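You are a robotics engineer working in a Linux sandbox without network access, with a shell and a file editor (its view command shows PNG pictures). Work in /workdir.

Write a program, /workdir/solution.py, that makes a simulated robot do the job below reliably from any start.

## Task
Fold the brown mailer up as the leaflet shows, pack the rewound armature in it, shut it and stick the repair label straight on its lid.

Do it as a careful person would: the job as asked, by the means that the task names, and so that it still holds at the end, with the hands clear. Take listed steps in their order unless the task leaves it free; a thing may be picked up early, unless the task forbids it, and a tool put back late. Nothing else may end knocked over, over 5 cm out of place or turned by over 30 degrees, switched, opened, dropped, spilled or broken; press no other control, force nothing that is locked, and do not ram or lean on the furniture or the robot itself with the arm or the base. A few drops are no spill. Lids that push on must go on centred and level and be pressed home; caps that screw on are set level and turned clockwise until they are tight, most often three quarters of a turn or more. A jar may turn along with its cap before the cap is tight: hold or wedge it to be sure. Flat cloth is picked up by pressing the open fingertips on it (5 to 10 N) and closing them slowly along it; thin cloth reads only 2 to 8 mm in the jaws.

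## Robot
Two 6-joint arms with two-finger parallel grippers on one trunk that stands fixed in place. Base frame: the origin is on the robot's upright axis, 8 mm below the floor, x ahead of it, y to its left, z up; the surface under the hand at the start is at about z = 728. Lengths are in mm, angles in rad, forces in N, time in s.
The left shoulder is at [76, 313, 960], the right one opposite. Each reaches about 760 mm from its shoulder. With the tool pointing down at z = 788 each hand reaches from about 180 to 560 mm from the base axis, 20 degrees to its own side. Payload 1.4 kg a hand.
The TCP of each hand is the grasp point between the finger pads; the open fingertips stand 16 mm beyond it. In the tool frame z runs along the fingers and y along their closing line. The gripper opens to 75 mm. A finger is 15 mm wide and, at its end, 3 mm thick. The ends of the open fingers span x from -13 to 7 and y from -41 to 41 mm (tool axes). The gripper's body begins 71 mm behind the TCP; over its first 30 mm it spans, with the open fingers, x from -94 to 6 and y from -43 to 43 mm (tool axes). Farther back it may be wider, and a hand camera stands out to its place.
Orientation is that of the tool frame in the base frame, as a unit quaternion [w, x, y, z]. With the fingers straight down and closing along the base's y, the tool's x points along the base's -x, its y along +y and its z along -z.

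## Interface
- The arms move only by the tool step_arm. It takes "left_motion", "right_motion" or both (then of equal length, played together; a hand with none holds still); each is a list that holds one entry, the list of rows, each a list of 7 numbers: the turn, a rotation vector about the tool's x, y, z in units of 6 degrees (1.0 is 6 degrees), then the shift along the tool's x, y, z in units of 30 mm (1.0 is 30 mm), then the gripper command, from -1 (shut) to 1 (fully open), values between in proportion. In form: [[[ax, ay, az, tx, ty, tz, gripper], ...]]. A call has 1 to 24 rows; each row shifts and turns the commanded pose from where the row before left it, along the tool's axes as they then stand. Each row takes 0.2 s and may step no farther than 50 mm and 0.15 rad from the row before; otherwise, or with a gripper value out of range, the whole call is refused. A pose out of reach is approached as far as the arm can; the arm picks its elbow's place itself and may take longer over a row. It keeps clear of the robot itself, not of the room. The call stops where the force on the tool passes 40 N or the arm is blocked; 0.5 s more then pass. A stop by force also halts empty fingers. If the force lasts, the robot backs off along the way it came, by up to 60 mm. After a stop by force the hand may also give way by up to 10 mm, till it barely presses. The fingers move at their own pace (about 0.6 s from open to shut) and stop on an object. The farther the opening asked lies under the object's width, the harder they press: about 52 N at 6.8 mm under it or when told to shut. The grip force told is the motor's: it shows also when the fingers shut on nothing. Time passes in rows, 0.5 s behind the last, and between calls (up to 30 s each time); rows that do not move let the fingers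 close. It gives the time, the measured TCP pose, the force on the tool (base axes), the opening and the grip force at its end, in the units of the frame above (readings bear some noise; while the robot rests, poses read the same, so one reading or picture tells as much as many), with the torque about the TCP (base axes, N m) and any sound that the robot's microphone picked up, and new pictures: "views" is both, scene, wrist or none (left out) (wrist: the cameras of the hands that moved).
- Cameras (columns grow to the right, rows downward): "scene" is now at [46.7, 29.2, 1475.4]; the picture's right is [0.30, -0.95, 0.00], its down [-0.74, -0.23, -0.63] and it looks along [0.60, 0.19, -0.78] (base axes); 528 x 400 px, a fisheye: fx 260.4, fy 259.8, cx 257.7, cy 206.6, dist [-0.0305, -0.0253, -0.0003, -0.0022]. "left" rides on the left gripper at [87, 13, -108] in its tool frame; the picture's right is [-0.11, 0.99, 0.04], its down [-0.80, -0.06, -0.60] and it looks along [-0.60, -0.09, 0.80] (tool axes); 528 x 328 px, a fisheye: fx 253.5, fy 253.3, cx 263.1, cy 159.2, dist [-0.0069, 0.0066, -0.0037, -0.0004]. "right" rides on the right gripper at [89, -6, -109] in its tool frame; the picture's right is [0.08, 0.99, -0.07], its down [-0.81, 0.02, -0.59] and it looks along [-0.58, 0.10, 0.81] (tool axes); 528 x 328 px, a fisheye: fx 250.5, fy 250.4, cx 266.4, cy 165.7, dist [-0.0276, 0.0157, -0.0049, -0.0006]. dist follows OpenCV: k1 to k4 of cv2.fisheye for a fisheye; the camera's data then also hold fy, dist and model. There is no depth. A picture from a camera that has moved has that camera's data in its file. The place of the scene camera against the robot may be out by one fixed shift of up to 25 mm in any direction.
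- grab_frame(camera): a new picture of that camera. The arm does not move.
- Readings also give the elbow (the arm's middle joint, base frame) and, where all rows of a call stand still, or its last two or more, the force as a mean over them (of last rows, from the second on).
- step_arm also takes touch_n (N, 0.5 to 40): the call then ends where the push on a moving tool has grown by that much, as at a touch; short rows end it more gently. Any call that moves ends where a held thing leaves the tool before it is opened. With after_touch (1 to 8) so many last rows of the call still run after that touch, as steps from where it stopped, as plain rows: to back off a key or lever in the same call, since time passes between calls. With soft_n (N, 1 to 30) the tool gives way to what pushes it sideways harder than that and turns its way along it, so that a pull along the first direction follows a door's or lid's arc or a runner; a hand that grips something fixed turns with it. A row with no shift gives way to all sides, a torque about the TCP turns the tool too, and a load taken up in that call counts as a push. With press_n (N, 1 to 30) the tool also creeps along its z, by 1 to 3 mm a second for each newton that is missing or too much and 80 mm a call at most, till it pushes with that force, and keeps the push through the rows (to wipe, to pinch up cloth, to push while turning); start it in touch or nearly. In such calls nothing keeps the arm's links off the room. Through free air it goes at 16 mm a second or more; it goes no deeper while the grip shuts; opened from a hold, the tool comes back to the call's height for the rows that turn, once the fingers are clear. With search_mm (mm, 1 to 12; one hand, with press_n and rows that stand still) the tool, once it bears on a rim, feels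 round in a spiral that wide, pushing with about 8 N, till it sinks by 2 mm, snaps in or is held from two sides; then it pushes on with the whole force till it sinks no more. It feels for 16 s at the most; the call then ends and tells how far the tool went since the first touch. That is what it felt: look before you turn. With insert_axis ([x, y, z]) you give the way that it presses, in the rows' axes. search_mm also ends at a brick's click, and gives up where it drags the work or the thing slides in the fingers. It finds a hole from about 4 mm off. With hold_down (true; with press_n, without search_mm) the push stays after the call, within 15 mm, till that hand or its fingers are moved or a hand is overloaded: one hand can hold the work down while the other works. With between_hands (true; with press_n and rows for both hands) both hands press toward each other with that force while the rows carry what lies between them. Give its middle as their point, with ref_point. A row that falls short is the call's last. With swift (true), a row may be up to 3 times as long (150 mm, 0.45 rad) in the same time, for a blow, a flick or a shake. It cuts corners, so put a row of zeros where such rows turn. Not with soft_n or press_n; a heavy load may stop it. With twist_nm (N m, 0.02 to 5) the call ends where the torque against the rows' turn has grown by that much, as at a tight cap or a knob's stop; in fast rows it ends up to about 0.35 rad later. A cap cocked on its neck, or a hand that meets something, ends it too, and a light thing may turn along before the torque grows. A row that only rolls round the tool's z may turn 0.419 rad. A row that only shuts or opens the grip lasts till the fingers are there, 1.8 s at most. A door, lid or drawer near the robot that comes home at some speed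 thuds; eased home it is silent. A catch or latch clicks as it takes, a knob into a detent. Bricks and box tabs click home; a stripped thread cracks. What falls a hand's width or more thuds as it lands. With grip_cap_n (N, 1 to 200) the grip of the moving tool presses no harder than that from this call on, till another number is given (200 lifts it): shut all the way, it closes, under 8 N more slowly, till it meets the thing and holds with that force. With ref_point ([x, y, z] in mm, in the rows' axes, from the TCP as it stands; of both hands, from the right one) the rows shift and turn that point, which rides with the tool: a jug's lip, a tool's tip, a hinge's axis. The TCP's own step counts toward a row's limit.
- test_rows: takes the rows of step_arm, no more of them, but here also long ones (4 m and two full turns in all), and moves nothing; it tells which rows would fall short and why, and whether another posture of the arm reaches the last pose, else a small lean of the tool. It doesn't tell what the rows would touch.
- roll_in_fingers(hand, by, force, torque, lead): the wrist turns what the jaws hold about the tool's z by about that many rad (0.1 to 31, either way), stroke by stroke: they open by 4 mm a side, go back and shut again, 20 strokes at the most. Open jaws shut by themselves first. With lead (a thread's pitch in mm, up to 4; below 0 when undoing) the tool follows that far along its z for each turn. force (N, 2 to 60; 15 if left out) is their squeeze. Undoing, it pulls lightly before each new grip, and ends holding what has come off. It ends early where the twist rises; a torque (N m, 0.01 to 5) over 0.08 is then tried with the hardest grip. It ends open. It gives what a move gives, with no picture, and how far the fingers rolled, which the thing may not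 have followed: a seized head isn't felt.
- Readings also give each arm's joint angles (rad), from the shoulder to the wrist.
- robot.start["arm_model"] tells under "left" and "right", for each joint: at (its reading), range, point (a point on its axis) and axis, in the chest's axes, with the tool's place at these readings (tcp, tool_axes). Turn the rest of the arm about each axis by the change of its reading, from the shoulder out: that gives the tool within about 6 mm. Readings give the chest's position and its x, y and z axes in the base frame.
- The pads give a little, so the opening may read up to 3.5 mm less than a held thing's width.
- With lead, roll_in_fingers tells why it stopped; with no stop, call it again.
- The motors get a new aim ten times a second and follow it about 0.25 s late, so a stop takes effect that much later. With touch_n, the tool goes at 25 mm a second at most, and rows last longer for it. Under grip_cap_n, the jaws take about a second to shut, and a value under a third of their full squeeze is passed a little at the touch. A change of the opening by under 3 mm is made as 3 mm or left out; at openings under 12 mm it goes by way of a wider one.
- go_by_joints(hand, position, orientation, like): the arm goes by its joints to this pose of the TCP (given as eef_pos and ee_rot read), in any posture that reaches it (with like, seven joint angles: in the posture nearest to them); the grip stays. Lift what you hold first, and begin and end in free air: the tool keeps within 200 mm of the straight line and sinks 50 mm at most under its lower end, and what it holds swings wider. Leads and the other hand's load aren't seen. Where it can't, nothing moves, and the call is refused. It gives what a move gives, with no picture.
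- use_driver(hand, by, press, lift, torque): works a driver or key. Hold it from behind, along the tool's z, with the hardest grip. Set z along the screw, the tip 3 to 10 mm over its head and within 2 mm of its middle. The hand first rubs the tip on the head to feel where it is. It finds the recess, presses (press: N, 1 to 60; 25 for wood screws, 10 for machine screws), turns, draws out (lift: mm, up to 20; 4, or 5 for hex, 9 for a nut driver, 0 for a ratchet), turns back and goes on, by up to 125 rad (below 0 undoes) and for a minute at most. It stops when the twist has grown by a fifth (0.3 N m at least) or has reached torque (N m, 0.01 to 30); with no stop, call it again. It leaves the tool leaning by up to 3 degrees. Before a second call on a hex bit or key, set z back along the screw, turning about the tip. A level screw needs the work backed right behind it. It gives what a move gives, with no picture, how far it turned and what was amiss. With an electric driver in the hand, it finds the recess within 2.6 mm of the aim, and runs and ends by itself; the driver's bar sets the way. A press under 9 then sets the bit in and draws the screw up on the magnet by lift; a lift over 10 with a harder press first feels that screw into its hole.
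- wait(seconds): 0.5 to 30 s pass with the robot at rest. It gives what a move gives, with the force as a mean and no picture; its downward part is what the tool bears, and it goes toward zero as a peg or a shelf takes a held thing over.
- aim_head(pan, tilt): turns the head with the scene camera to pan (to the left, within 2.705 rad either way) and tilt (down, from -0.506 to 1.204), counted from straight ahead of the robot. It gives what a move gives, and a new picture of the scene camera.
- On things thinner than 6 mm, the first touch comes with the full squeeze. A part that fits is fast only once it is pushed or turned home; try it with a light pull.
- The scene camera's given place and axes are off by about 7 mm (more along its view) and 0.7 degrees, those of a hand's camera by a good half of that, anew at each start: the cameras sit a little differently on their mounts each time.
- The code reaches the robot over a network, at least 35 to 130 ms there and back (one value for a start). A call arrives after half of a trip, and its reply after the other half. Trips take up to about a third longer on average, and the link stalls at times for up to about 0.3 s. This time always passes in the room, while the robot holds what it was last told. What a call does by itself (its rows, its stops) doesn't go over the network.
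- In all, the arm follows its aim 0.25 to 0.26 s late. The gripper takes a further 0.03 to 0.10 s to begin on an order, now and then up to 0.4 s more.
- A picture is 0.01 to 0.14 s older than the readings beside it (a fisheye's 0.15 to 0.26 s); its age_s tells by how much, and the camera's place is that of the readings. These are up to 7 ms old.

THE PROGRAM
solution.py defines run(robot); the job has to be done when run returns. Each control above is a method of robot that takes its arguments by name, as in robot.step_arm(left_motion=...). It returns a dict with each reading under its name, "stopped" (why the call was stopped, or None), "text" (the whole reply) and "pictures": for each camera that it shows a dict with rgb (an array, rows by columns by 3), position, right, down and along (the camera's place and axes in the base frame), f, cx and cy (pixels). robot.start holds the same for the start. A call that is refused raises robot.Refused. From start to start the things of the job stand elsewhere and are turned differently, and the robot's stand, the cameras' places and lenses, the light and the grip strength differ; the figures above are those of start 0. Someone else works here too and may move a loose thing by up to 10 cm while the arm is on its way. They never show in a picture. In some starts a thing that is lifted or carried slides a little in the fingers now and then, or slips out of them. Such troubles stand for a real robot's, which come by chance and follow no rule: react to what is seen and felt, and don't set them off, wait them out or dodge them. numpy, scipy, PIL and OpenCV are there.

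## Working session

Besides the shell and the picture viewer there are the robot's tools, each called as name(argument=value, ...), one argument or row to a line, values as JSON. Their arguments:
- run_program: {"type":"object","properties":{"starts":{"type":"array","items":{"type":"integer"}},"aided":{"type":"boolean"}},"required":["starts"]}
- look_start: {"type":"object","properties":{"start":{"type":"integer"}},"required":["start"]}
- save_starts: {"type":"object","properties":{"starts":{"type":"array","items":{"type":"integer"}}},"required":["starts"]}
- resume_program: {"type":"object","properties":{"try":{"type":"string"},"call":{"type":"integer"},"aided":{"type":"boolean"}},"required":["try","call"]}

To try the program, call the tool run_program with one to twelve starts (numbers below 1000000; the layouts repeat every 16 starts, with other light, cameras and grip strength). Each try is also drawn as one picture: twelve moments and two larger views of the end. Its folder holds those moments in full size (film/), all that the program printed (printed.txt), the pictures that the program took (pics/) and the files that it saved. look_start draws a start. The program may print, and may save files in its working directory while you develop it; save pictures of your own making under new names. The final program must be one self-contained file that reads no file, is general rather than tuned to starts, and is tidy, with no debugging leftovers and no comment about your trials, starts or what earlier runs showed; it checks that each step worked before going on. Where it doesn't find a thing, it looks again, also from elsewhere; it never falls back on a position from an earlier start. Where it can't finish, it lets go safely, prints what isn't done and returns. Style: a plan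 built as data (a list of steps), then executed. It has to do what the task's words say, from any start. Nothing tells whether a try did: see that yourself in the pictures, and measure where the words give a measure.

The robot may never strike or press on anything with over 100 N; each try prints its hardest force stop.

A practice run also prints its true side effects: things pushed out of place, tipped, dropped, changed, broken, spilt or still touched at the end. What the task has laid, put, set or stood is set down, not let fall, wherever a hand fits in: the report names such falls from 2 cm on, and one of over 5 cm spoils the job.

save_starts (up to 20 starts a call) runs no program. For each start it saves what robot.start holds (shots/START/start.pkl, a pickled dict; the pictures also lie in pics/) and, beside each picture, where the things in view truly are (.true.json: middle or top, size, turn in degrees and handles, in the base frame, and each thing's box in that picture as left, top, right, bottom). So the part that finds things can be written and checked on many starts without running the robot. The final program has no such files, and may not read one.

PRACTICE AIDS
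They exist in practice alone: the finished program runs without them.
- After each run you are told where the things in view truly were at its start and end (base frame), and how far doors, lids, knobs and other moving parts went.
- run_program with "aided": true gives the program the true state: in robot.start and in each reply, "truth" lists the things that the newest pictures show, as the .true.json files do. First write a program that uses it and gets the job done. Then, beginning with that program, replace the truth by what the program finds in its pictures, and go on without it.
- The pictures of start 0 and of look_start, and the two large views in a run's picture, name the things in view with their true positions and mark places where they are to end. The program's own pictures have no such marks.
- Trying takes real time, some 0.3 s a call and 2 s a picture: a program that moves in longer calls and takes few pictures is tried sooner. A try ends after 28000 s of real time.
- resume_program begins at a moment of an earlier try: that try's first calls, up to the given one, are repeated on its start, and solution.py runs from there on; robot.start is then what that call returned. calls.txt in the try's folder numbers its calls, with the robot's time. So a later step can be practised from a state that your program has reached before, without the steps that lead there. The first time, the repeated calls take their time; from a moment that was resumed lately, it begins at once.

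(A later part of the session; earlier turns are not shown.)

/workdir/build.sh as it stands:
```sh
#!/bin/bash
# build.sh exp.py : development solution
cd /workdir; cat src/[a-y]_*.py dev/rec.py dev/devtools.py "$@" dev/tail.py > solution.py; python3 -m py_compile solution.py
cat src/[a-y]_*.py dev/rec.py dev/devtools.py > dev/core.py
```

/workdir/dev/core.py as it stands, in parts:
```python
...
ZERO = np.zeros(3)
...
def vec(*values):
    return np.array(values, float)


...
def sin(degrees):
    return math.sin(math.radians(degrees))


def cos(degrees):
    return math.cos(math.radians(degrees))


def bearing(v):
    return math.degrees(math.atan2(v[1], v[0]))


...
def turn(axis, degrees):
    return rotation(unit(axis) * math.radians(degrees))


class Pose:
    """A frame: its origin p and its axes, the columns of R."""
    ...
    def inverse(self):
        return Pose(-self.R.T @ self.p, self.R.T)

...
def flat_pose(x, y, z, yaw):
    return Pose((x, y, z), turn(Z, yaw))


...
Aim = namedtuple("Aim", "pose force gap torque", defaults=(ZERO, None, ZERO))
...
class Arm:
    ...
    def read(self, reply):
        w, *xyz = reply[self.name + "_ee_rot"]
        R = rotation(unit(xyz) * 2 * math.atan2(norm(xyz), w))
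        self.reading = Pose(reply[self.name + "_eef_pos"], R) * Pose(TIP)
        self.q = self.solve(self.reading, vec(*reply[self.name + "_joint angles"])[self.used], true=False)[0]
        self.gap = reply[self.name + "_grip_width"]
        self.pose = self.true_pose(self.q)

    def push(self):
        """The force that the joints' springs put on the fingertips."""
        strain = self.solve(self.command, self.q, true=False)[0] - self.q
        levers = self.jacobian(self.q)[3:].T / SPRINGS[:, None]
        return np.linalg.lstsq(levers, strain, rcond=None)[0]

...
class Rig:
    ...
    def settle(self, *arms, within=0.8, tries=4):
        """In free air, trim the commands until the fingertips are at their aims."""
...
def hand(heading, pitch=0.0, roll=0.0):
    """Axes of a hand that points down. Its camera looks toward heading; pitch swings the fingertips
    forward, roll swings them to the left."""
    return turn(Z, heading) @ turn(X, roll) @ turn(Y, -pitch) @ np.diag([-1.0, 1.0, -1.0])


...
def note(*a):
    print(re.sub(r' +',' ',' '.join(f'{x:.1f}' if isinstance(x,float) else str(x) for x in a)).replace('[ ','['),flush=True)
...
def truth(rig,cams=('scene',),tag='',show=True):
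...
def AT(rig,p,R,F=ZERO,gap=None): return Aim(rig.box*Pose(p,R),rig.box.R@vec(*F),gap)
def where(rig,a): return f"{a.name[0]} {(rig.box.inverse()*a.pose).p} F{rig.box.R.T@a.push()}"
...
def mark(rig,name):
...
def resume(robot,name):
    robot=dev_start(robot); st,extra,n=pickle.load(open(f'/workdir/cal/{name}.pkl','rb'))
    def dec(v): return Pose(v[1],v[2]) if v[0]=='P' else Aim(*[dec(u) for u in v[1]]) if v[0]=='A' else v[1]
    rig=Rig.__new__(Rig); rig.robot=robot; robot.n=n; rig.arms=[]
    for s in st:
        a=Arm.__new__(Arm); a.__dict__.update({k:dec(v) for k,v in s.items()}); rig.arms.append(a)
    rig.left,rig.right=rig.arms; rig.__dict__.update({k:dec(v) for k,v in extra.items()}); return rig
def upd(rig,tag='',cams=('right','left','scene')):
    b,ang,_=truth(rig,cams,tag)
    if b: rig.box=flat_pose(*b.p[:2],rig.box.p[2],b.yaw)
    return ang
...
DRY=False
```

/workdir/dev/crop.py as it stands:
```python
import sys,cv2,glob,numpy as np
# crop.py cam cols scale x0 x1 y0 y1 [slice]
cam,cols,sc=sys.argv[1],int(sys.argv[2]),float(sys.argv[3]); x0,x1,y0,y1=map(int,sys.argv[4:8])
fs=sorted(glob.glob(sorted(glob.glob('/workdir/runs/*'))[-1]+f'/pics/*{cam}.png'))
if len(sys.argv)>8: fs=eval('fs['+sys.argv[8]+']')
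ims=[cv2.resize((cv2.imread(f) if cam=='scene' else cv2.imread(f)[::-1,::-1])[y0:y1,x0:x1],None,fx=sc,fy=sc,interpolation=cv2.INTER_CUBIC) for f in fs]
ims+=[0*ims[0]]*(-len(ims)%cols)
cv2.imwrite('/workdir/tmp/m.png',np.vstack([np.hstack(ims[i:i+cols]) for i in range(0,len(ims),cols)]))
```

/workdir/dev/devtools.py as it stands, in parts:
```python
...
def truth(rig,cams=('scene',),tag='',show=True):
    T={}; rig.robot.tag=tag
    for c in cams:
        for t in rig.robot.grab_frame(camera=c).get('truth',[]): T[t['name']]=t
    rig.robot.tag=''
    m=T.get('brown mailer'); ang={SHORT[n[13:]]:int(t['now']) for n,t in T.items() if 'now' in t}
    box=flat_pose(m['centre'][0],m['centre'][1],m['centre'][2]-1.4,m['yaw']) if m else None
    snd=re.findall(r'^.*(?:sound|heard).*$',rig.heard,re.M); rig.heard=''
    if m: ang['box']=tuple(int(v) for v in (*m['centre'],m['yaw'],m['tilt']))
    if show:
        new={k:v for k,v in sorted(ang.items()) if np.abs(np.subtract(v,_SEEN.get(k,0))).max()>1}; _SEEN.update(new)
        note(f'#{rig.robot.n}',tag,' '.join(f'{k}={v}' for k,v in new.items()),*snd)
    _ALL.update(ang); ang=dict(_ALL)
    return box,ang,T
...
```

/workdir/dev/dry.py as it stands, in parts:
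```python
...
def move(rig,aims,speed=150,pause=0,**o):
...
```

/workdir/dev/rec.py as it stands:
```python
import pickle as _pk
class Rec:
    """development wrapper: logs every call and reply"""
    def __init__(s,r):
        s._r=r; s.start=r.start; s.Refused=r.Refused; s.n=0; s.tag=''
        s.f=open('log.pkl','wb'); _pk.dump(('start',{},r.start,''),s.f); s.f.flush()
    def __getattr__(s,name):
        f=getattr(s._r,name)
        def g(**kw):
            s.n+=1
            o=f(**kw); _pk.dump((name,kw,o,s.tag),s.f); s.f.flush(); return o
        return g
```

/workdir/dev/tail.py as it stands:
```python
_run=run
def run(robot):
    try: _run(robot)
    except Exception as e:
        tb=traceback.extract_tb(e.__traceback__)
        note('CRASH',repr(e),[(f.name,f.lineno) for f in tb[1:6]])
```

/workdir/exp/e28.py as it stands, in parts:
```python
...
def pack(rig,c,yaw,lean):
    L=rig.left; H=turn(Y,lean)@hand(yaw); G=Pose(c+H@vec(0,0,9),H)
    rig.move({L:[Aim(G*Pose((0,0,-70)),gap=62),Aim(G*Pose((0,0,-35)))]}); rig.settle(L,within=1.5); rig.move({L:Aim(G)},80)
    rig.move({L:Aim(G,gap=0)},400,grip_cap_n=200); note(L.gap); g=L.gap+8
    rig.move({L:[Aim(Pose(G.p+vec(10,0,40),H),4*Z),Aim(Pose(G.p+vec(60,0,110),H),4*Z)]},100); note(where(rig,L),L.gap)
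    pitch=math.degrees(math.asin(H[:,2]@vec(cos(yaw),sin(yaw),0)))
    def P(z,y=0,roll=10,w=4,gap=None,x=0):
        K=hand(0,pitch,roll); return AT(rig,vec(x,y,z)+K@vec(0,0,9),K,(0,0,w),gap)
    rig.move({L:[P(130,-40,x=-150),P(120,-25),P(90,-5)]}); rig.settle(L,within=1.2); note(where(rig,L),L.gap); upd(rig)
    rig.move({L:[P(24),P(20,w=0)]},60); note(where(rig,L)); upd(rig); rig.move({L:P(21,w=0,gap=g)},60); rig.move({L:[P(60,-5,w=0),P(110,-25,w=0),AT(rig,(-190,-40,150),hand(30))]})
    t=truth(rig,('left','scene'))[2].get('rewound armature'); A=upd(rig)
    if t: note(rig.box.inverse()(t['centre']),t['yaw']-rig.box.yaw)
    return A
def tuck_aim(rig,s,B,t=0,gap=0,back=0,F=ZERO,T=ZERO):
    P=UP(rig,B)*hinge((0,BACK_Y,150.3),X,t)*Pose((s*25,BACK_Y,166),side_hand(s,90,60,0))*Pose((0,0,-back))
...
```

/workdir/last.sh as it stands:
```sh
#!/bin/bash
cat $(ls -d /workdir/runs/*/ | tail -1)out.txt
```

```bash
cd /workdir && cat > exp/e31.py <<'EOF'
def lab(rig,tag='',cams=('scene',)):
    T=truth(rig,cams,tag,True)[2]; t=T.get('repair label')
    if t: note(' label',rig.box.inverse()(t['centre']),t['yaw']-rig.box.yaw,t['tilt'],np.array(t['foot_top_z'])-rig.box.p[2],rig.right.push(),rig.right.gap)
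    return t
def run(robot):
    rig=resume(robot,'y6'); L,R=rig.arms
    rig.robot.aim_head(pan=-0.2,tilt=1.1); upd(rig,'',('scene',))
    rig.move({L:Aim(Pose((330,310,890),hand(-10)),gap=0),R:[AT(rig,(70,-65,110),hand(110),gap=0),AT(rig,(70,-65,20),hand(110))]})
    rig.move({R:[AT(rig,(70,-50,20),hand(110)),AT(rig,(85,3,20),hand(110)),AT(rig,(90,-10,20),hand(110)),AT(rig,(90,-10,130),hand(110))]},70); upd(rig,'turned',('scene',))
    F=flat_pose(413,-435,798.3,36); y=-24; inc=50
    def G(F,inc,up=0,gap=0,r=8,dz=0,dx=0,spin=0):
        d=vec(-cos(inc),0,sin(inc)); return Aim(F*Pose(vec(-11+dx,y,dz)+r*d,hand(-90,0,90-inc)@turn(Z,spin)),F.R@(up*Z),gap)
    def A(th,gap,off=0,dz=0):
        d=vec(-cos(inc),0,sin(inc)); n=vec(sin(inc),0,cos(inc))
        return Aim(F*Pose(vec(-11-22*cos(th),y,22*sin(th)+dz)-14*d+(gap/2-off)*n,hand(-90,0,90-inc)),ZERO,gap)
    at=lambda:(F.inverse()*R.pose).p
    rig.move({R:[A(0,60,5,70),A(0,60,5,35)]}); rig.settle(R); rig.move({R:A(0,60,5)},60); rig.settle(R)
    rig.move({R:[A(0,55),A(15,42),A(30,28),A(50,0)]},40,grip_cap_n=200,pause=2); z0=at()[2]
    rig.move({R:[G(F,inc,5),G(F,inc,5,spin=-8,dz=3)]},30); note(at())
    rig.move({R:G(F,inc,dz=90)},70); lab(rig,'up'); mark(rig,'w3')
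    if DRY: rig.box=flat_pose(415,15,722.6,-68)
    T=rig.box*flat_pose(20,1.5,61,90); inc=35
    lay=lambda b,dz=0,**k:G(T,inc,dx=44-44*cos(b),dz=44*sin(b)+dz,**k)
    rig.move({R:[lay(40,70),lay(40,15)]}); rig.settle(R); lab(rig,'above')
    P=lambda x,y,z=0,f=0:Aim(T*Pose((x,y,z),hand(-50)),vec(0,0,-f),0)
    rig.move({L:P(30,60,70)}); lab(rig,'look',('left',))
    rig.move({R:[lay(b) for b in (40,30,20,10,2)]},40); lab(rig,'laid',('left','scene'))
    rig.move({L:[P(8,0,20)]}); rig.move({L:[P(8,0),P(8,0,0,6)]},40,pause=2); note(where(rig,L)); lab(rig,'tack',('left','scene')); mark(rig,'w4')
    rig.move({R:[lay(2,gap=12),lay(2,gap=12,r=40)]},40); lab(rig,'out',('left','scene'))
    rig.move({R:[lay(2,60,gap=12,r=60),Aim(Pose((330,-310,890),hand(10)),gap=60)]})
    rig.move({L:P(8,0,12)})
    for x,y_ in ((0,-23),(-22,-23),(-22,0),(-22,23),(0,23),(22,23),(22,0),(22,-23)):
        rig.move({L:[P(x,y_,12),P(x,y_),P(x,y_,0,6),P(x,y_,0,6),P(x,y_,0,6),P(x,y_,12)]},70)
    rig.move({L:P(30,60,70)}); lab(rig,'done',('left','scene'))
EOF
./build.sh exp/e31.py && python3 dev/dry.py
```

```text
run 632 left 1/1 (0, ['UNREACHED 1deg 0mm q=[37. 68. 34. 77. 88.  8.]']) 
run 632 left 2/2 (0, ['UNREACHED 1deg 0mm q=[37. 71. 34. 75. 88.  8.]']) (1, ['UNREACHED 1deg 0mm q=[37. 71. 34. 75. 88.  8.]'])
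run 635 left 1/1 (0, ['UNREACHED 1deg 0mm q=[37. 69. 34. 76. 88.  8.]']) 
run 637 left 6/6 (0, ['UNREACHED 5deg 1mm q=[39. 69. 34. 73. 88. 10.]']) (5, ['UNREACHED 5deg 1mm q=[39. 69. 34. 73. 88. 10.]'])
run 637 left 6/6 (0, ['UNREACHED 2deg 0mm q=[41. 69. 34. 75. 88. 12.]']) (5, ['UNREACHED 2deg 0mm q=[41. 69. 34. 75. 88. 12.]'])
run 637 left 6/6 (0, ['UNREACHED 3deg 0mm q=[36. 69. 34. 75. 88.  7.]']) (5, ['UNREACHED 3deg 0mm q=[36. 69. 34. 75. 88.  7.]'])
run 637 left 6/6 (0, ['UNREACHED 7deg 1mm q=[37. 69. 34. 71. 88.  9.]']) (5, ['UNREACHED 7deg 1mm q=[37. 69. 34. 71. 88.  9.]'])
```

```bash
cd /workdir && sed -i 's/hand(-50)),vec/hand(-60,15)),vec/' exp/e31.py && ./build.sh exp/e31.py && python3 dev/dry.py
```

```text
(no output)
```

resume_program(
  try="065_start7",
  call=452,
  aided=true,
)

```text
start 7: the program ran to its end; ended at 543 s after 45 calls; force stops 0; side effects: none; picture: runs/074_start7/film.png
truly, at the start (base frame, mm): brown mailer middle [335.0, 4.0, 724.0], turned -75.0 degrees; rewound armature middle [213.0, 337.0, 741.0], turned 52.0 degrees; brown mailer inside top [339.0, 5.0, 726.0], turned -75.0 degrees; repair label middle [413.0, -435.0, 798.0], turned -54.0 degrees; brown mailer left back ear middle [378.0, 134.0, 724.0], turned to 0.0 degrees (shut 90.0, open 0.0); brown mailer left outer wall middle [302.0, 128.0, 724.0], turned to -0.0 degrees (shut 90.0, open 0.0); brown mailer left wall top middle [294.0, 160.0, 724.0], turned to -0.0 degrees (shut 90.0, open 0.0); brown mailer left lid wing middle [453.0, 147.0, 724.0], turned to 0.0 degrees (shut 90.0, open 0.0); brown mailer left inner wall middle [286.0, 191.0, 724.0], turned to -0.0 degrees (shut 90.0, open 0.0); brown mailer back wall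 middle [408.0, 24.0, 724.0], turned to -0.0 degrees (shut 90.0, open 0.0); brown mailer right inner wall middle [383.0, -182.0, 724.0], turned to -0.0 degrees (shut 90.0, open 0.0); brown mailer left front ear middle [234.0, 97.0, 724.0], turned to -0.0 degrees (shut 90.0, open 0.0); brown mailer right wall top middle [375.0, -151.0, 724.0], turned to -0.0 degrees (shut 90.0, open 0.0); brown mailer lid middle [480.0, 42.0, 724.0], turned to -0.0 degrees (shut 90.0, open 0.0); brown mailer right outer wall middle [367.0, -119.0, 724.0], turned to -0.0 degrees (shut 90.0, open 0.0); brown mailer right front ear middle [292.0, -126.0, 724.0], turned to -0.0 degrees (shut 90.0, open 0.0)
truly, at the end (base frame, mm): repair label middle [376.0, -7.0, 753.0], turned -80.0 degrees; brown mailer left wall top middle [421.0, 105.0, 783.0], turned to 93.9 degrees (shut 90.0, open 0.0); brown mailer lid middle [437.0, 11.0, 781.0], turned to 91.5 degrees (shut 90.0, open 0.0); brown mailer left lid wing middle [424.0, 97.0, 760.0], turned to 89.1 degrees (shut 90.0, open 0.0); brown mailer left inner wall middle [422.0, 101.0, 754.0], turned to 85.3 degrees (shut 90.0, open 0.0); brown mailer left outer wall middle [421.0, 108.0, 754.0], turned to 89.6 degrees (shut 90.0, open 0.0); brown mailer back wall middle [482.0, 18.0, 754.0], turned to 91.3 degrees (shut 90.0, open 0.0); brown mailer tuck flap middle [393.0, 4.0, 753.0], turned to 88.1 degrees (shut 90.0, open 0.0); brown mailer front wall middle [390.0, 3.0, 754.0], turned to 89.1 degrees (shut 90.0, open 0.0); brown mailer right wall top middle [451.0, -83.0, 783.0], turned to 94.5 degrees (shut 90.0, open 0.0); brown mailer right inner wall middle [451.0, -80.0, 754.0], turned to 84.8 degrees (shut 90.0, open 0.0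); brown mailer right outer wall middle [452.0, -87.0, 754.0], turned to 89.6 degrees (shut 90.0, open 0.0); label feeder middle [454.0, -406.0, 760.0], turned -54.0 degrees; leaflet middle [710.0, -109.0, 856.0], turned -99.0 degrees
truly, parts that move: brown mailer left back ear turns from 90 (shut) to 0 (open) degrees: 0 at the start, 0 to 0 on the way, 0 at the end; brown mailer left outer wall turns from 90 (shut) to 0 (open) degrees: -0 at the start, -0 to 89.6 on the way, 89.6 at the end; brown mailer left wall top turns from 90 (shut) to 0 (open) degrees: -0 at the start, -0 to 94 on the way, 93.9 at the end; brown mailer left lid wing turns from 90 (shut) to 0 (open) degrees: 0 at the start, 0 to 89.2 on the way, 89.1 at the end; brown mailer left inner wall turns from 90 (shut) to 0 (open) degrees: -0 at the start, -0 to 85.3 on the way, 85.3 at the end; brown mailer back wall turns from 90 (shut) to 0 (open) degrees: -0 at the start, -0 to 91.3 on the way, 91.3 at the end; brown mailer right inner wall turns from 90 (shut) to 0 (open) degrees: -0 at the start, -0 to 84.8 on the way, 84.8 at the end; brown mailer left front ear turns from 90 (shut) to 0 (open) degrees: -0 at the start, -0 to 89.4 on the way, 89.4 at the end
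```

```bash
cd /workdir && ./last.sh; python3 dev/crop.py left 3 1 0 528 0 328
```

```text
#454 B=91 F=89 Lfe=89 Li=85 Lo=89 Lt=94 Lw=89 Ri=84 Ro=89 Rt=94 Rw=89 lid=91 tuck=88
#457 turned 
[-14.2 -21.2 6.4]
#466 up 
 label [452.7 35.7 156. ] 38.0 54 [128. 185.] [-0.8 -0.8 1.1] 0.0
MARK w3 466
unreached right [393.4 -57.7 887.4] [43.3 7.1 142.5 -12.4 122.7 115.7] 4.8 0.3
#472 above 
 label [23.7 7.2 92. ] 7.0 39 [68. 115.] [-2.7 -0.9 1.9] 0.0
#474 look 
 label [23.7 7.2 92. ] 7.0 39 [68. 115.] [-2.7 -0.9 2.1] 0.0
unreached right [387.6 -28.4 810.6] [48.1 28.6 143.8 -36.5 126.4 115.7] 9.9 0.6
#477 laid 
 label [23. 1.2 65. ] 6.0 8 [57. 74.] [-0.9 -0.2 1.4] 0.0
l [18. 8.2 60.1] F[0.2 0.1 -7. ]
#481 tack box=(438, 15, 724, -81, 0)
 label [22.9 2.2 67. ] 5.0 6 [59. 75.] [-0.7 -0.1 0.8] 0.0
MARK w4 481
unreached right [355.5 -26.7 808.5] [52. 27.5 149.6 -41.4 127.7 115.7] 13.0 0.9
#484 out 
 label [21.9 2.2 65. ] 6.0 16 [58. 72.] [-3.3 -1.7 2.6] 11.8
#497 done 
 label [23.2 -22.8 30. ] 13.0 66 [-0. 61.] [0. -0.2 0.9] 60.0
```

View /workdir/tmp/m.png

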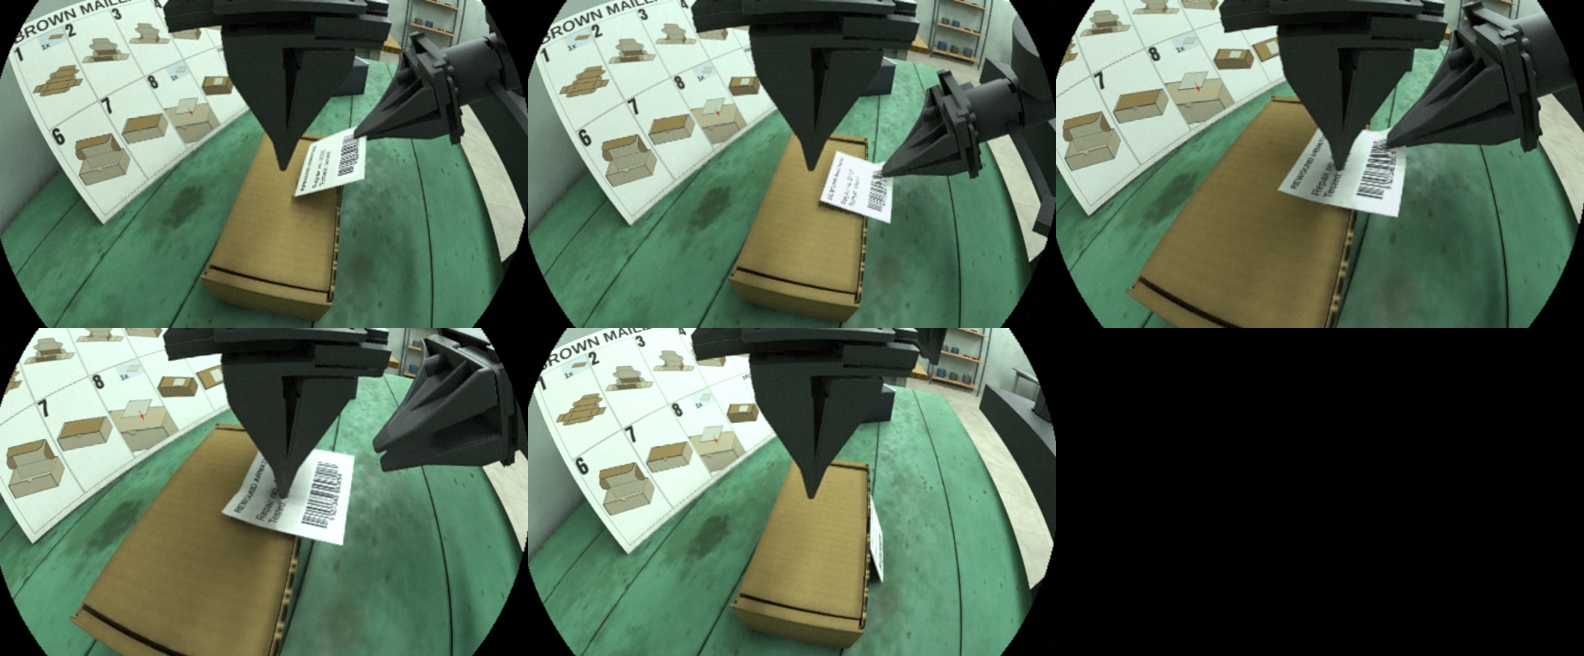

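```bash
cd /workdir && python3 - <<'EOF'
s=open('dev/devtools.py').read()
s=s.replace("""    m=T.get('brown mailer'); ang=""","""    m=T.get('brown mailer')
    for n,sg in (('front',-1),('back',1)):
        w=T.get(f'brown mailer {n} wall')
        if w and not m:
            yaw=bearing(sg*vec(*w['axis'])); m={'centre':w['pivot']-sg*46.4*turn(Z,yaw)[:,1],'yaw':yaw,'tilt':0}
    ang=""")
open('dev/devtools.py','w').write(s)
s=open('exp/e31.py').read()
a=s.index("    rig.robot.aim_head"); b=s.index("    F=flat_pose")
s=s[:a]+s[b:]
a=s.index("    rig.move({R:[A(0,60,5,70)"); b=s.index("    if DRY")
s=s[:a]+"""    upd(rig)
    if DRY: rig.box=flat_pose(438,15,722.6,-81)
    H=hand(40,15)
    rig.move({L:[AT(rig,(-75,65,110),H,gap=0),AT(rig,(-75,65,20),H)]})
    rig.move({L:[AT(rig,(-75,50,20),H),AT(rig,(-85,-5,20),H),AT(rig,(-88,8,20),H),AT(rig,(-88,8,130),H)]},70); upd(rig,'turned')
"""+s[b:]
s=s.replace("resume(robot,'y6')","resume(robot,'w3')")
open('exp/e32.py','w').write(s)
EOF
./build.sh exp/e32.py && python3 dev/dry.py
```

```text
(no output)
```

resume_program(
  try="074_start7",
  call=466,
  aided=true,
)

```text
start 7: the program ran to its end; ended at 547 s after 39 calls; force stops 0; side effects: none; picture: runs/075_start7/film.png
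truly, at the start (base frame, mm): brown mailer middle [335.0, 4.0, 724.0], turned -75.0 degrees; rewound armature middle [213.0, 337.0, 741.0], turned 52.0 degrees; brown mailer inside top [339.0, 5.0, 726.0], turned -75.0 degrees; repair label middle [413.0, -435.0, 798.0], turned -54.0 degrees; brown mailer left back ear middle [378.0, 134.0, 724.0], turned to 0.0 degrees (shut 90.0, open 0.0); brown mailer left outer wall middle [302.0, 128.0, 724.0], turned to -0.0 degrees (shut 90.0, open 0.0); brown mailer left wall top middle [294.0, 160.0, 724.0], turned to -0.0 degrees (shut 90.0, open 0.0); brown mailer left lid wing middle [453.0, 147.0, 724.0], turned to 0.0 degrees (shut 90.0, open 0.0); brown mailer left inner wall middle [286.0, 191.0, 724.0], turned to -0.0 degrees (shut 90.0, open 0.0); brown mailer back wall middle [408.0, 24.0, 724.0], turned to -0.0 degrees (shut 90.0, open 0.0); brown mailer right inner wall middle [383.0, -182.0, 724.0], turned to -0.0 degrees (shut 90.0, open 0.0); brown mailer left front ear middle [234.0, 97.0, 724.0], turned to -0.0 degrees (shut 90.0, open 0.0); brown mailer right wall top middle [375.0, -151.0, 724.0], turned to -0.0 degrees (shut 90.0, open 0.0); brown mailer lid middle [480.0, 42.0, 724.0], turned to -0.0 degrees (shut 90.0, open 0.0); brown mailer right outer wall middle [367.0, -119.0, 724.0], turned to -0.0 degrees (shut 90.0, open 0.0); brown mailer right front ear middle [292.0, -126.0, 724.0], turned to -0.0 degrees (shut 90.0, open 0.0)
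truly, at the end (base frame, mm): repair label middle [424.0, -15.0, 784.0], turned -71.0 degrees; brown mailer lid middle [411.0, 9.0, 781.0], turned to 91.5 degrees (shut 90.0, open 0.0); brown mailer left wall top middle [374.0, 97.0, 783.0], turned to 93.9 degrees (shut 90.0, open 0.0); brown mailer left lid wing middle [378.0, 90.0, 760.0], turned to 89.1 degrees (shut 90.0, open 0.0); brown mailer back wall middle [453.0, 27.0, 754.0], turned to 91.3 degrees (shut 90.0, open 0.0); brown mailer left inner wall middle [375.0, 93.0, 754.0], turned to 85.3 degrees (shut 90.0, open 0.0); brown mailer left outer wall middle [372.0, 100.0, 754.0], turned to 89.5 degrees (shut 90.0, open 0.0); brown mailer tuck flap middle [371.0, -8.0, 753.0], turned to 88.1 degrees (shut 90.0, open 0.0); brown mailer front wall middle [368.0, -9.0, 754.0], turned to 89.1 degrees (shut 90.0, open 0.0); brown mailer right wall top middle [448.0, -79.0, 783.0], turned to 94.5 degrees (shut 90.0, open 0.0); brown mailer right inner wall middle [447.0, -75.0, 754.0], turned to 84.8 degrees (shut 90.0, open 0.0); brown mailer right outer wall middle [450.0, -82.0, 754.0], turned to 89.6 degrees (shut 90.0, open 0.0); label feeder middle [454.0, -406.0, 760.0], turned -54.0 degrees; leaflet middle [710.0, -109.0, 856.0], turned -99.0 degrees
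truly, parts that move: brown mailer left back ear turns from 90 (shut) to 0 (open) degrees: 0 at the start, 0 to 0 on the way, 0 at the end; brown mailer left outer wall turns from 90 (shut) to 0 (open) degrees: -0 at the start, -0 to 89.6 on the way, 89.5 at the end; brown mailer left wall top turns from 90 (shut) to 0 (open) degrees: -0 at the start, -0 to 94 on the way, 93.9 at the end; brown mailer left lid wing turns from 90 (shut) to 0 (open) degrees: 0 at the start, 0 to 89.2 on the way, 89.1 at the end; brown mailer left inner wall turns from 90 (shut) to 0 (open) degrees: -0 at the start, -0 to 85.3 on the way, 85.3 at the end; brown mailer back wall turns from 90 (shut) to 0 (open) degrees: -0 at the start, -0 to 91.3 on the way, 91.3 at the end; brown mailer right inner wall turns from 90 (shut) to 0 (open) degrees: -0 at the start, -0 to 84.8 on the way, 84.8 at the end; brown mailer left front ear turns from 90 (shut) to 0 (open) degrees: -0 at the start, -0 to 89.4 on the way, 89.4 at the end
```

```bash
cd /workdir && ./last.sh; python3 dev/crop.py left 3 1 0 528 0 328 1:
```

```text
#469 B=91 F=89 Lfe=89 Li=85 Lo=89 Lt=94 Lw=89 Ri=84 Ro=89 Rt=94 Rw=89 box=(438, 15, 724, -81, 0) lid=91 tuck=88
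#474 turned box=(412, 9, 724, -67, 0)
#480 above 
 label [26.4 8.4 92. ] -2.0 42 [68. 116.] [-1.4 -0.8 1.5] 0.0
#482 look 
 label [26.4 8.4 92. ] -2.0 42 [68. 116.] [-1.3 -0.9 1.5] 0.0
#485 laid 
 label [26.3 3. 66. ] -4.0 3 [59. 74.] [-0.7 -0.6 0.7] 0.0
l [17.9 7.6 60.7] F[0.3 0.2 -7.3]
#489 tack 
 label [26.3 3. 66. ] -4.0 3 [58. 74.] [-0.6 -0.5 0.5] 0.0
MARK w4 489
#492 out 
 label [26.8 1.7 61. ] -4.0 3 [58. 63.] [-1.9 -2. 1.8] 12.2
#505 done 
 label [26.8 1.7 61. ] -4.0 3 [58. 63.] [-0.1 -0.1 1.2] 59.7
```

View /workdir/tmp/m.png

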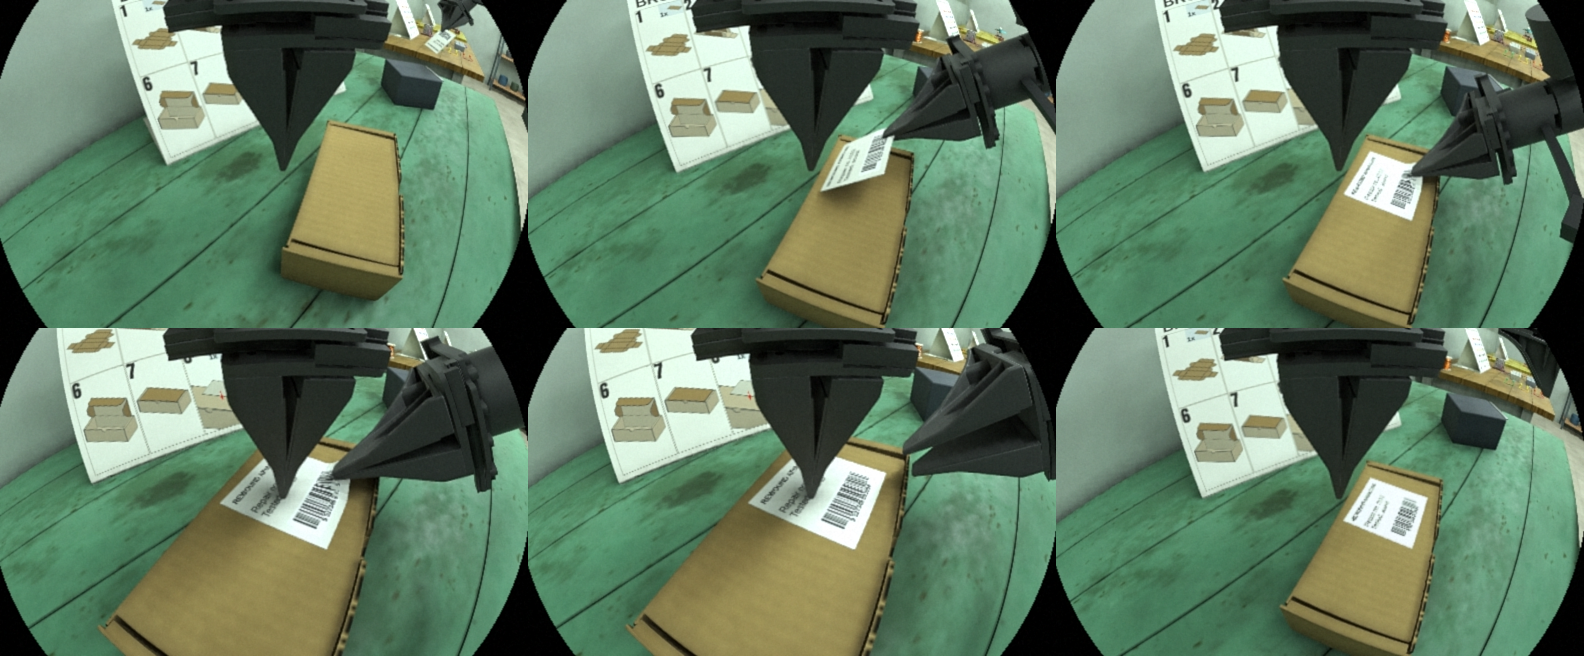

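```bash
cd /workdir && for f in e2 e9 e11 e14 e15; do echo "#### $f"; cat exp/$f.py; done; cat dev/cal7.py; echo '### e1'; cat exp/e1.py
```

```text
#### e2
def drag(rig,goal,c=(0,15),r=95,N=5):
    L,R=rig.arms; b0=rig.box; mid=b0.toward(goal,.5); d=mid.R.T@Y
    spots={a:vec(*c,4)+a.side*r*d for a in (L,R)}; Hs={L:hand(-15,0),R:hand(15,0)}
    for a in (L,R): rig.jump(a,Pose(b0(spots[a])+40*Z,Hs[a]))
    rig.move({a:[Aim(Pose(b0(spots[a])+20*Z,Hs[a]),ZERO,0),Aim(Pose(b0(spots[a]),Hs[a])),Aim(Pose(b0(spots[a]),Hs[a]),-N*Z)] for a in (L,R)},60)
    spots={a:b0.inverse()(a.pose.p) for a in (L,R)}
    P=lambda a,s:b0.toward(goal,s)(spots[a])
    rig.move({a:[Aim(Pose(P(a,s),Hs[a]),N*(-Z+.6*unit(P(a,s+.01)-P(a,s)))) for s in np.linspace(0,1,8)] for a in (L,R)},50); note(where(rig,L),where(rig,R))
    rig.move({a:Aim(Pose(a.pose.p,Hs[a]),-N*Z) for a in (L,R)})
    rig.move({a:[Aim(Pose(a.pose.p,Hs[a])),Aim(Pose(a.pose.p+40*Z,Hs[a]))] for a in (L,R)},60); upd(rig)

def pinch(rig,a,crease,d,length,top=42,cap=18,N=13):
    """crease: point on the crease (box), d: direction to the free edge (box)"""
    d=vec(*d); c=vec(*crease,0); axis=np.cross(d,Z); D=rig.box.R@d
    hd=bearing(D)-90*np.sign(D[1]); H0=rig.box.R.T@hand(hd); s=np.sign(H0[:,1]@d)
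    def A(p,r,F,gap,half,sh=1):
        H=turn(axis,r)@H0; aim=AT(rig,p+H@vec(0,s*half,0),H,F,gap)
        return aim._replace(torque=sh*np.cross(rig.box(p)-aim.pose.p,aim.force))
    def tips(): return f"A{rig.box.inverse()(a.pose((0,-s*a.gap/2,0)))} B{rig.box.inverse()(a.pose((0,s*a.gap/2,0)))} {a.gap}"
    p=c+d*(length+5-75)
    rig.move({a:[A(p+40*Z,-2,ZERO,75,37.5),A(p+10*Z,-2,ZERO,75,37.5)]}); rig.settle(a,within=1.2)
    rig.move({a:[A(p+3*Z,-2,ZERO,75,37.5),A(p+2.5*Z,-2,-N*Z,75,37.5,.6)]},60); note(tips())
    rig.move({a:a.aim._replace(gap=0)},400,grip_cap_n=cap); note(tips())
    p=rig.box.inverse()(a.pose((0,-s*a.gap/2,0))); h=a.gap/2
    rig.move({a:[A(p,r,-N*Z,0,h) for r in np.linspace(5,top,6)]},150); note(tips()); truth(rig,('right','left'))
    rig.move({a:[A(p,top,ZERO,0,h),A(p+3*Z,top,ZERO,75,h)]},400); 
    rig.move({a:A(p+40*Z+15*d,0,ZERO,75,h)},300,grip_cap_n=200); return upd(rig)
#### e9
def lift(rig,a,c,d,length,f,t,top,holder,g=20,lean=10,hd=0,dbg=False):
    d=vec(*d); c=vec(*c,0); axis=np.cross(d,Z); H0=hand(hd); s=np.sign(H0[:,1]@d)
    def pad(p,F=ZERO,r=lean):
        H=turn(axis,-r)@H0; return AT(rig,p-H@vec(0,s*g/2,0),H,F,g)
    def pos(): return rig.box.inverse()(a.pose((0,s*g/2,0)))
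    e=c+length*d; hold=holder.aim
    rig.move({a:[pad(e+8*d+40*Z),pad(e+8*d+12*Z)]})
    rig.move({a:[pad(e+8*d),pad(e+8*d,-3*Z),pad(e,-3*Z-3*d)]},50)
    rig.move({a:pad(e-2*d,-3*Z-f*d),holder:hold._replace(force=hold.force+rig.box.R@d*f*.45)}); note(pos(),where(rig,a),where(rig,holder))
    r=(pos()-c)@d
    def edge(al):
        R=turn(axis,al); k=np.interp(al,(0,25,60),(1,1,.25))
        return pad(c+R@d*r-np.interp(al,(0,30,90),(0,0,10))*Z,R@(-k*f*d+t*Z),lean+max(0,al-30)/4),hold._replace(force=hold.force+rig.box.R@d*f*.45*k)
    A=[edge(al) for al in np.linspace(0,top,10)]
    if dbg:
        for u,v in A: rig.move({a:u,holder:v},80); note(pos(),where(rig,a)); upd(rig)
    else: rig.move({a:[u for u,v in A],holder:[v for u,v in A]},80); note(pos(),where(rig,a)); upd(rig)
    rig.move({a:[pad(c+turn(axis,al)@d*(r+k)) for al,k in ((top*.8,0),(top*.6,6),(top*.5,30))],holder:hold},100)
    return upd(rig,'free')
def stick(rig,c,d,al,r,H,t=0,off=4):
    R=turn(np.cross(d,Z),al); return AT(rig,vec(*c,1.5)+R@(r*vec(*d)-off*Z),H,R@Z*t,0)
def press(rig,a,p,H,N,gap):
    rig.move({a:[AT(rig,(*p,90),H,gap=gap),AT(rig,(*p,20),H)]}); rig.move({a:[AT(rig,(*p,4),H),AT(rig,(*p,4),H,(0,0,-N))]},60)
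def up(rig,a,z=100):
    p=a.pose.p; rig.move({a:[Aim(Pose(p,a.aim.pose.R)),Aim(Pose((p[0],p[1],max(p[2],rig.box.p[2]+z)),a.aim.pose.R))]})
#### e11
x=25; H0=hand(0,0)
def floor(b): return hinge((0,BACK_Y,1.5),-X,b)
def held(rig,b,f,F=ZERO,T=0,box=None,gap=0):
    box=box or rig.box
    P=box*floor(b)*hinge((0,FRONT_Y,1.5),-X,f); tip=P*Pose((x,FRONT_Y-WALL+35,1.5),turn(X,90)@H0); F=box.R@vec(*F)
    return Aim(tip,F,gap,np.cross(P((x,FRONT_Y,1.5))-tip.p,F)-T*box.R@X)
def run(robot):
    rig=resume(robot,'side'); L,R=rig.arms
    rig.move({R:AT(rig,(0,-130,50),hand(0))})
    press(rig,L,(x,70),hand(0,0,-45),16,0)
    if lift(rig,R,(x,BACK_Y),-Y,151.2,11,2,30,L).get('B',9)<2: return
    mark(rig,'x1')
    def scoop(b,depth,gap,F=ZERO,z=0):
        H=turn(X,55)@H0
        return AT(rig,floor(b)((x,FRONT_Y-WALL+depth,z))+H@vec(0,gap/2,0),H,floor(b).R@vec(*F),gap)
    rig.move({R:[scoop(0,-25,50,z=40),scoop(0,-15,50,z=10)]})
    rig.move({R:[scoop(0,-12,50,(0,0,-1.5),2.5),scoop(0,8,50,(0,1.5,-1.5),2.5)]},60); note(where(rig,R)); upd(rig)
    rig.move({R:[scoop(8,15,45,(0,2,1.5)),scoop(20,25,30,(0,1.5,2)),scoop(35,35,14,(0,.5,1))]},60); note(where(rig,R)); truth(rig,('right','left'))
    rig.move({R:held(rig,35,0)},grip_cap_n=25,pause=1); note(where(rig,R),R.gap); truth(rig,('right','left'))
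    rig.move({R:[held(rig,b,0,floor(b).R@Z*t) for b,t in ((50,1),(65,1.4),(50,.5),(40,0))]},100)
    rig.move({L:[AT(rig,(x,70,4),hand(0,0,-45)),AT(rig,(x,90,130),hand(0,0,-45)),AT(rig,(x,270,150),hand(0,0,-45))]})
    rig.move({R:[held(rig,40-f,f,(0,0,-V),T) for f,V,T in ((10,3,200),(20,5,300),(30,5,200),(40,5,100))]},80); note(where(rig,R)); upd(rig)
    rig.move({R:[held(rig,0,f,(0,0,-7),2*f) for f in (60,75,90,100)]},100); note(where(rig,R)); upd(rig)
    mark(rig,'x2')
#### e14
def run(robot):
    rig=resume(robot,'x2'); L,R=rig.arms
    HL=hand(0,0,-35)
    rig.move({R:[held(rig,0,f,(0,0,-4),4*max(0,f-49)) for f in (80,60,48)]},100)
    rig.move({L:AT(rig,(x,120,160),HL)}); press(rig,L,(x,25),HL,15,0)
    rig.move({R:held(rig,0,48,gap=25)},100,grip_cap_n=200); rig.move({R:Aim(R.aim.pose*Pose((0,0,-50)))}); upd(rig)
    def S(al,M,r=48): return stick(rig,(x,FRONT_Y),-Y,al,r,hand(0,0,58),M/r)
    hold=L.aim
    def go(P,v=80):
        A=[S(*p) for p in P]; rig.move({R:A,L:[hold._replace(force=hold.force-.4*a.force*(1,1,0)) for a in A]},v); note(where(rig,L),where(rig,R)); upd(rig)
    rig.move({R:[AT(rig,(x,-115,45),hand(0,0,58),gap=0),AT(rig,(x,-110,25),hand(0,0,58))]})
    go([(35,0),(50,0),(70,80),(90,170),(105,210),(120,240,45),(135,270,42)])
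    go([(143,350,40),(148,420,38)])
    rig.move({R:R.aim._replace(force=rig.box.R@vec(0,3.5,-11))})
    H=hand(0,0,-50)
    rig.move({L:[AT(rig,(x,25,4),HL),AT(rig,(x,70,90),HL),AT(rig,(x,265,140),H),AT(rig,(x,265,30),H),AT(rig,(x,215,30),H)]}); note(where(rig,R)); upd(rig)
    hold=R.aim
    def go(P,v=100):
        A=[stick(rig,(x,BACK_Y),Y,al,r,H,M/r) for al,r,M in P]; rig.move({L:A,R:[hold._replace(force=hold.force-.6*a.force*(1,1,0)) for a in A]},v); note(where(rig,L),where(rig,R)); return upd(rig)
    go([(22,180,0),(40,175,80),(55,150,110),(65,90,130),(75,50,150),(90,50,180),(105,50,210),(120,50,240)])
    go([(130,48,250),(137,46,270)])
    def down(al,V,k): return stick(rig,(x,BACK_Y),Y,al,44,H)._replace(force=rig.box.R@vec(0,-k*V,-V))
    rig.move({L:down(136,6,.42)})
    rig.move({R:[S(*p) for p in ((135,150,38),(110,50,30),(90,0,25),(40,0,25),(15,0,90))]},80); note(where(rig,L)); upd(rig)
    for p in ((142,9,.33),(147,12,.28),(150,14,.25)):
        rig.move({L:down(*p)},60); note(where(rig,L)); upd(rig)
    rig.robot.wait(seconds=10); upd(rig)
    rig.move({L:[stick(rig,(x,BACK_Y),Y,al,r,H,M/r) for al,r,M in ((135,44,150),(110,48,50),(90,50,0),(55,60,0))]},80); upd(rig)
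    mark(rig,'x3'); turn_box(rig)
#### e15
def side_hand(s,heading,pitch,roll):
    """box-frame orientation for work on side s; heading 0 = toward the lid, 90 = toward the middle"""
    return hand(90+s*heading,pitch,s*roll)
def hold_floor(rig,a,s,N=16):
    """a comes from side s"""
    H=side_hand(s,90,35,-10)
    rig.move({a:[AT(rig,(s*190,-40,130),side_hand(s,60,25,0),gap=0),AT(rig,(s*100,-15,100),H)]}); press(rig,a,(s*15,0),H,N,0)
def leave_floor(rig,a,s):
    H=side_hand(s,90,35,-10)
    rig.move({a:[AT(rig,(s*15,0,4),H),AT(rig,(s*20,-8,95),H),AT(rig,(s*190,-40,130),side_hand(s,60,25,0))]})
def ear(rig,a,s,e,wall,top=150,hold=5):
    """e=+1 back, -1 front"""
    H=side_hand(s,0,25,48) if e>0 else side_hand(s,0,15,48); z=14
    c=vec(s*EAR_X,e*(BACK_Y+z*cos(wall)),z); axis=-s*e*Z
    def S(al,M=0,r=31,dz=0):
        R=turn(axis,al); n=R@Y*e; return AT(rig,c+R@X*s*r+7*n+dz*Z,H,-n*M/r,0)
    if e>0: rig.move({a:[AT(rig,(s*175,0,70),H,gap=0),AT(rig,(s*170,68,25),H),AT(rig,(s*127,68,z),H)]})
    else: rig.move({a:[AT(rig,(s*165,-50,80),H,gap=0),AT(rig,(s*165,-68,22),H),AT(rig,(s*127,-66,z),H)]})
    rig.move({a:[S(al,M) for al,M in ((-5,0),(10,50),(25,60),(45,30),(70,40),(95,55),(120,68),(135,75),(top,85))]},70); note(where(rig,a)); upd(rig)
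    rig.robot.wait(seconds=hold)
    rig.move({a:[S(al,M) for al,M in ((130,40),(110,20),(90,0),(70,0))]+[AT(rig,(s*135,0,25),H),AT(rig,(s*160,-10,90),H)]},100); return upd(rig)
def turn_box(rig):
    global x
    L,R=rig.arms; x=75
    rig.move({L:[AT(rig,(25,150,60),hand(0,0,-50)),Aim(Pose((330,300,900),hand(-20,0,-20)))]})
    a=held(rig,0,85,gap=30); top=a._replace(pose=a.pose*Pose((0,0,-55)))
    rig.move({R:[AT(rig,(x,-90,80),hand(0,0,30)),top]}); rig.settle(R); rig.move({R:a},80); upd(rig)
    rig.move({R:held(rig,0,85)},grip_cap_n=25); upd(rig)
    b0=rig.box; goal=flat_pose(395,10,b0.p[2],-82)
    rig.move({R:[held(rig,0,85,(0,0,-1),0,b0.toward(goal,s)) for s in np.linspace(0,1,6)]},100); rig.box=goal; upd(rig)
    rig.move({R:R.aim._replace(gap=30,force=ZERO)},100,grip_cap_n=200)
    rig.move({R:[Aim(R.aim.pose*Pose((0,0,-60))),AT(rig,(150,-60,130),hand(70)),AT(rig,(190,-40,130),side_hand(1,60,25,0))]}); A=upd(rig)
    mark(rig,'x4')
    for s,a,h in ((-1,L,R),(1,R,L)):
        hold_floor(rig,h,-s)
        ear(rig,a,s,-1,A.get('F',85)); ear(rig,a,s,1,A.get('B',80))
        if s<0: leave_floor(rig,h,-s)
    mark(rig,'x5')
import sys; sys.path.insert(0,'dev')
from core import *
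import geo,time
L=geo.log('003'); arms=[Arm(h,L[0][2]) for h in('left','right')]; box=flat_pose(335,4,723,-75); shots=[]
for i,(n,k,o,t) in enumerate(L):
    if n=='grab_frame':
        a=arms[k['camera']=='right']; a.read(L[i-1][2]); v=View(o['pictures'][a.name])
        shots.append(Shot(a,a.q,a.reading.inverse()*v.told,sight_blank(v,box)))
t=time.time(); b,r=calibrate(arms,shots,[],box,(.3,.3,.3,.2)); print(time.time()-t,b.p,b.yaw,r)
np.set_printoptions(precision=3)
for a in arms: print(a.errors)
for a in arms:
    E=[]
    for s in shots:
        if s.arm is a: E.append(a.true_pose(s.q).twist_to(b*s.sighting.pose*s.mount.nudged(a.errors['camera']).inverse()))
    print(np.std(E,0)*[57,57,57,1,1,1])
pickle.dump(([a.errors for a in arms],b.p,b.yaw),open('cal/7.pkl','wb'))
### e1
def run(robot):
    robot=dev_start(robot); rig=Rig(robot); rng=np.random.default_rng(1); D=[]
    for a in rig.arms: rig.jump(a,Pose((330,a.side*250,880),hand(-a.side*30,15)))
    for i in range(60):
        sp=[150,60][i%2]; prev={a:a.aim_q.copy() for a in rig.arms}
        aims={a:Aim(Pose(vec(350,a.side*170,830)+rng.uniform(-30,30,3),hand(-a.side*40+rng.uniform(-10,10),15+rng.uniform(-10,10),rng.uniform(-10,10))),ZERO,0) for a in rig.arms}
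        rig.move(aims,sp)
        for a in rig.arms: D.append((a.name,sp,a.aim_q-prev[a],a.q-a.aim_q,a.lead.copy(),a.pose.p-a.aim.pose.p))
        if i>=50:
            E=[]
            for k in range(5):
                E.append([norm(a.pose.p-a.aim.pose.p) for a in rig.arms]); rig.settle(*rig.arms,tries=1,within=.3)
            note(np.array(E).T.ravel())
    pickle.dump(D,open('D.pkl','wb'))
```

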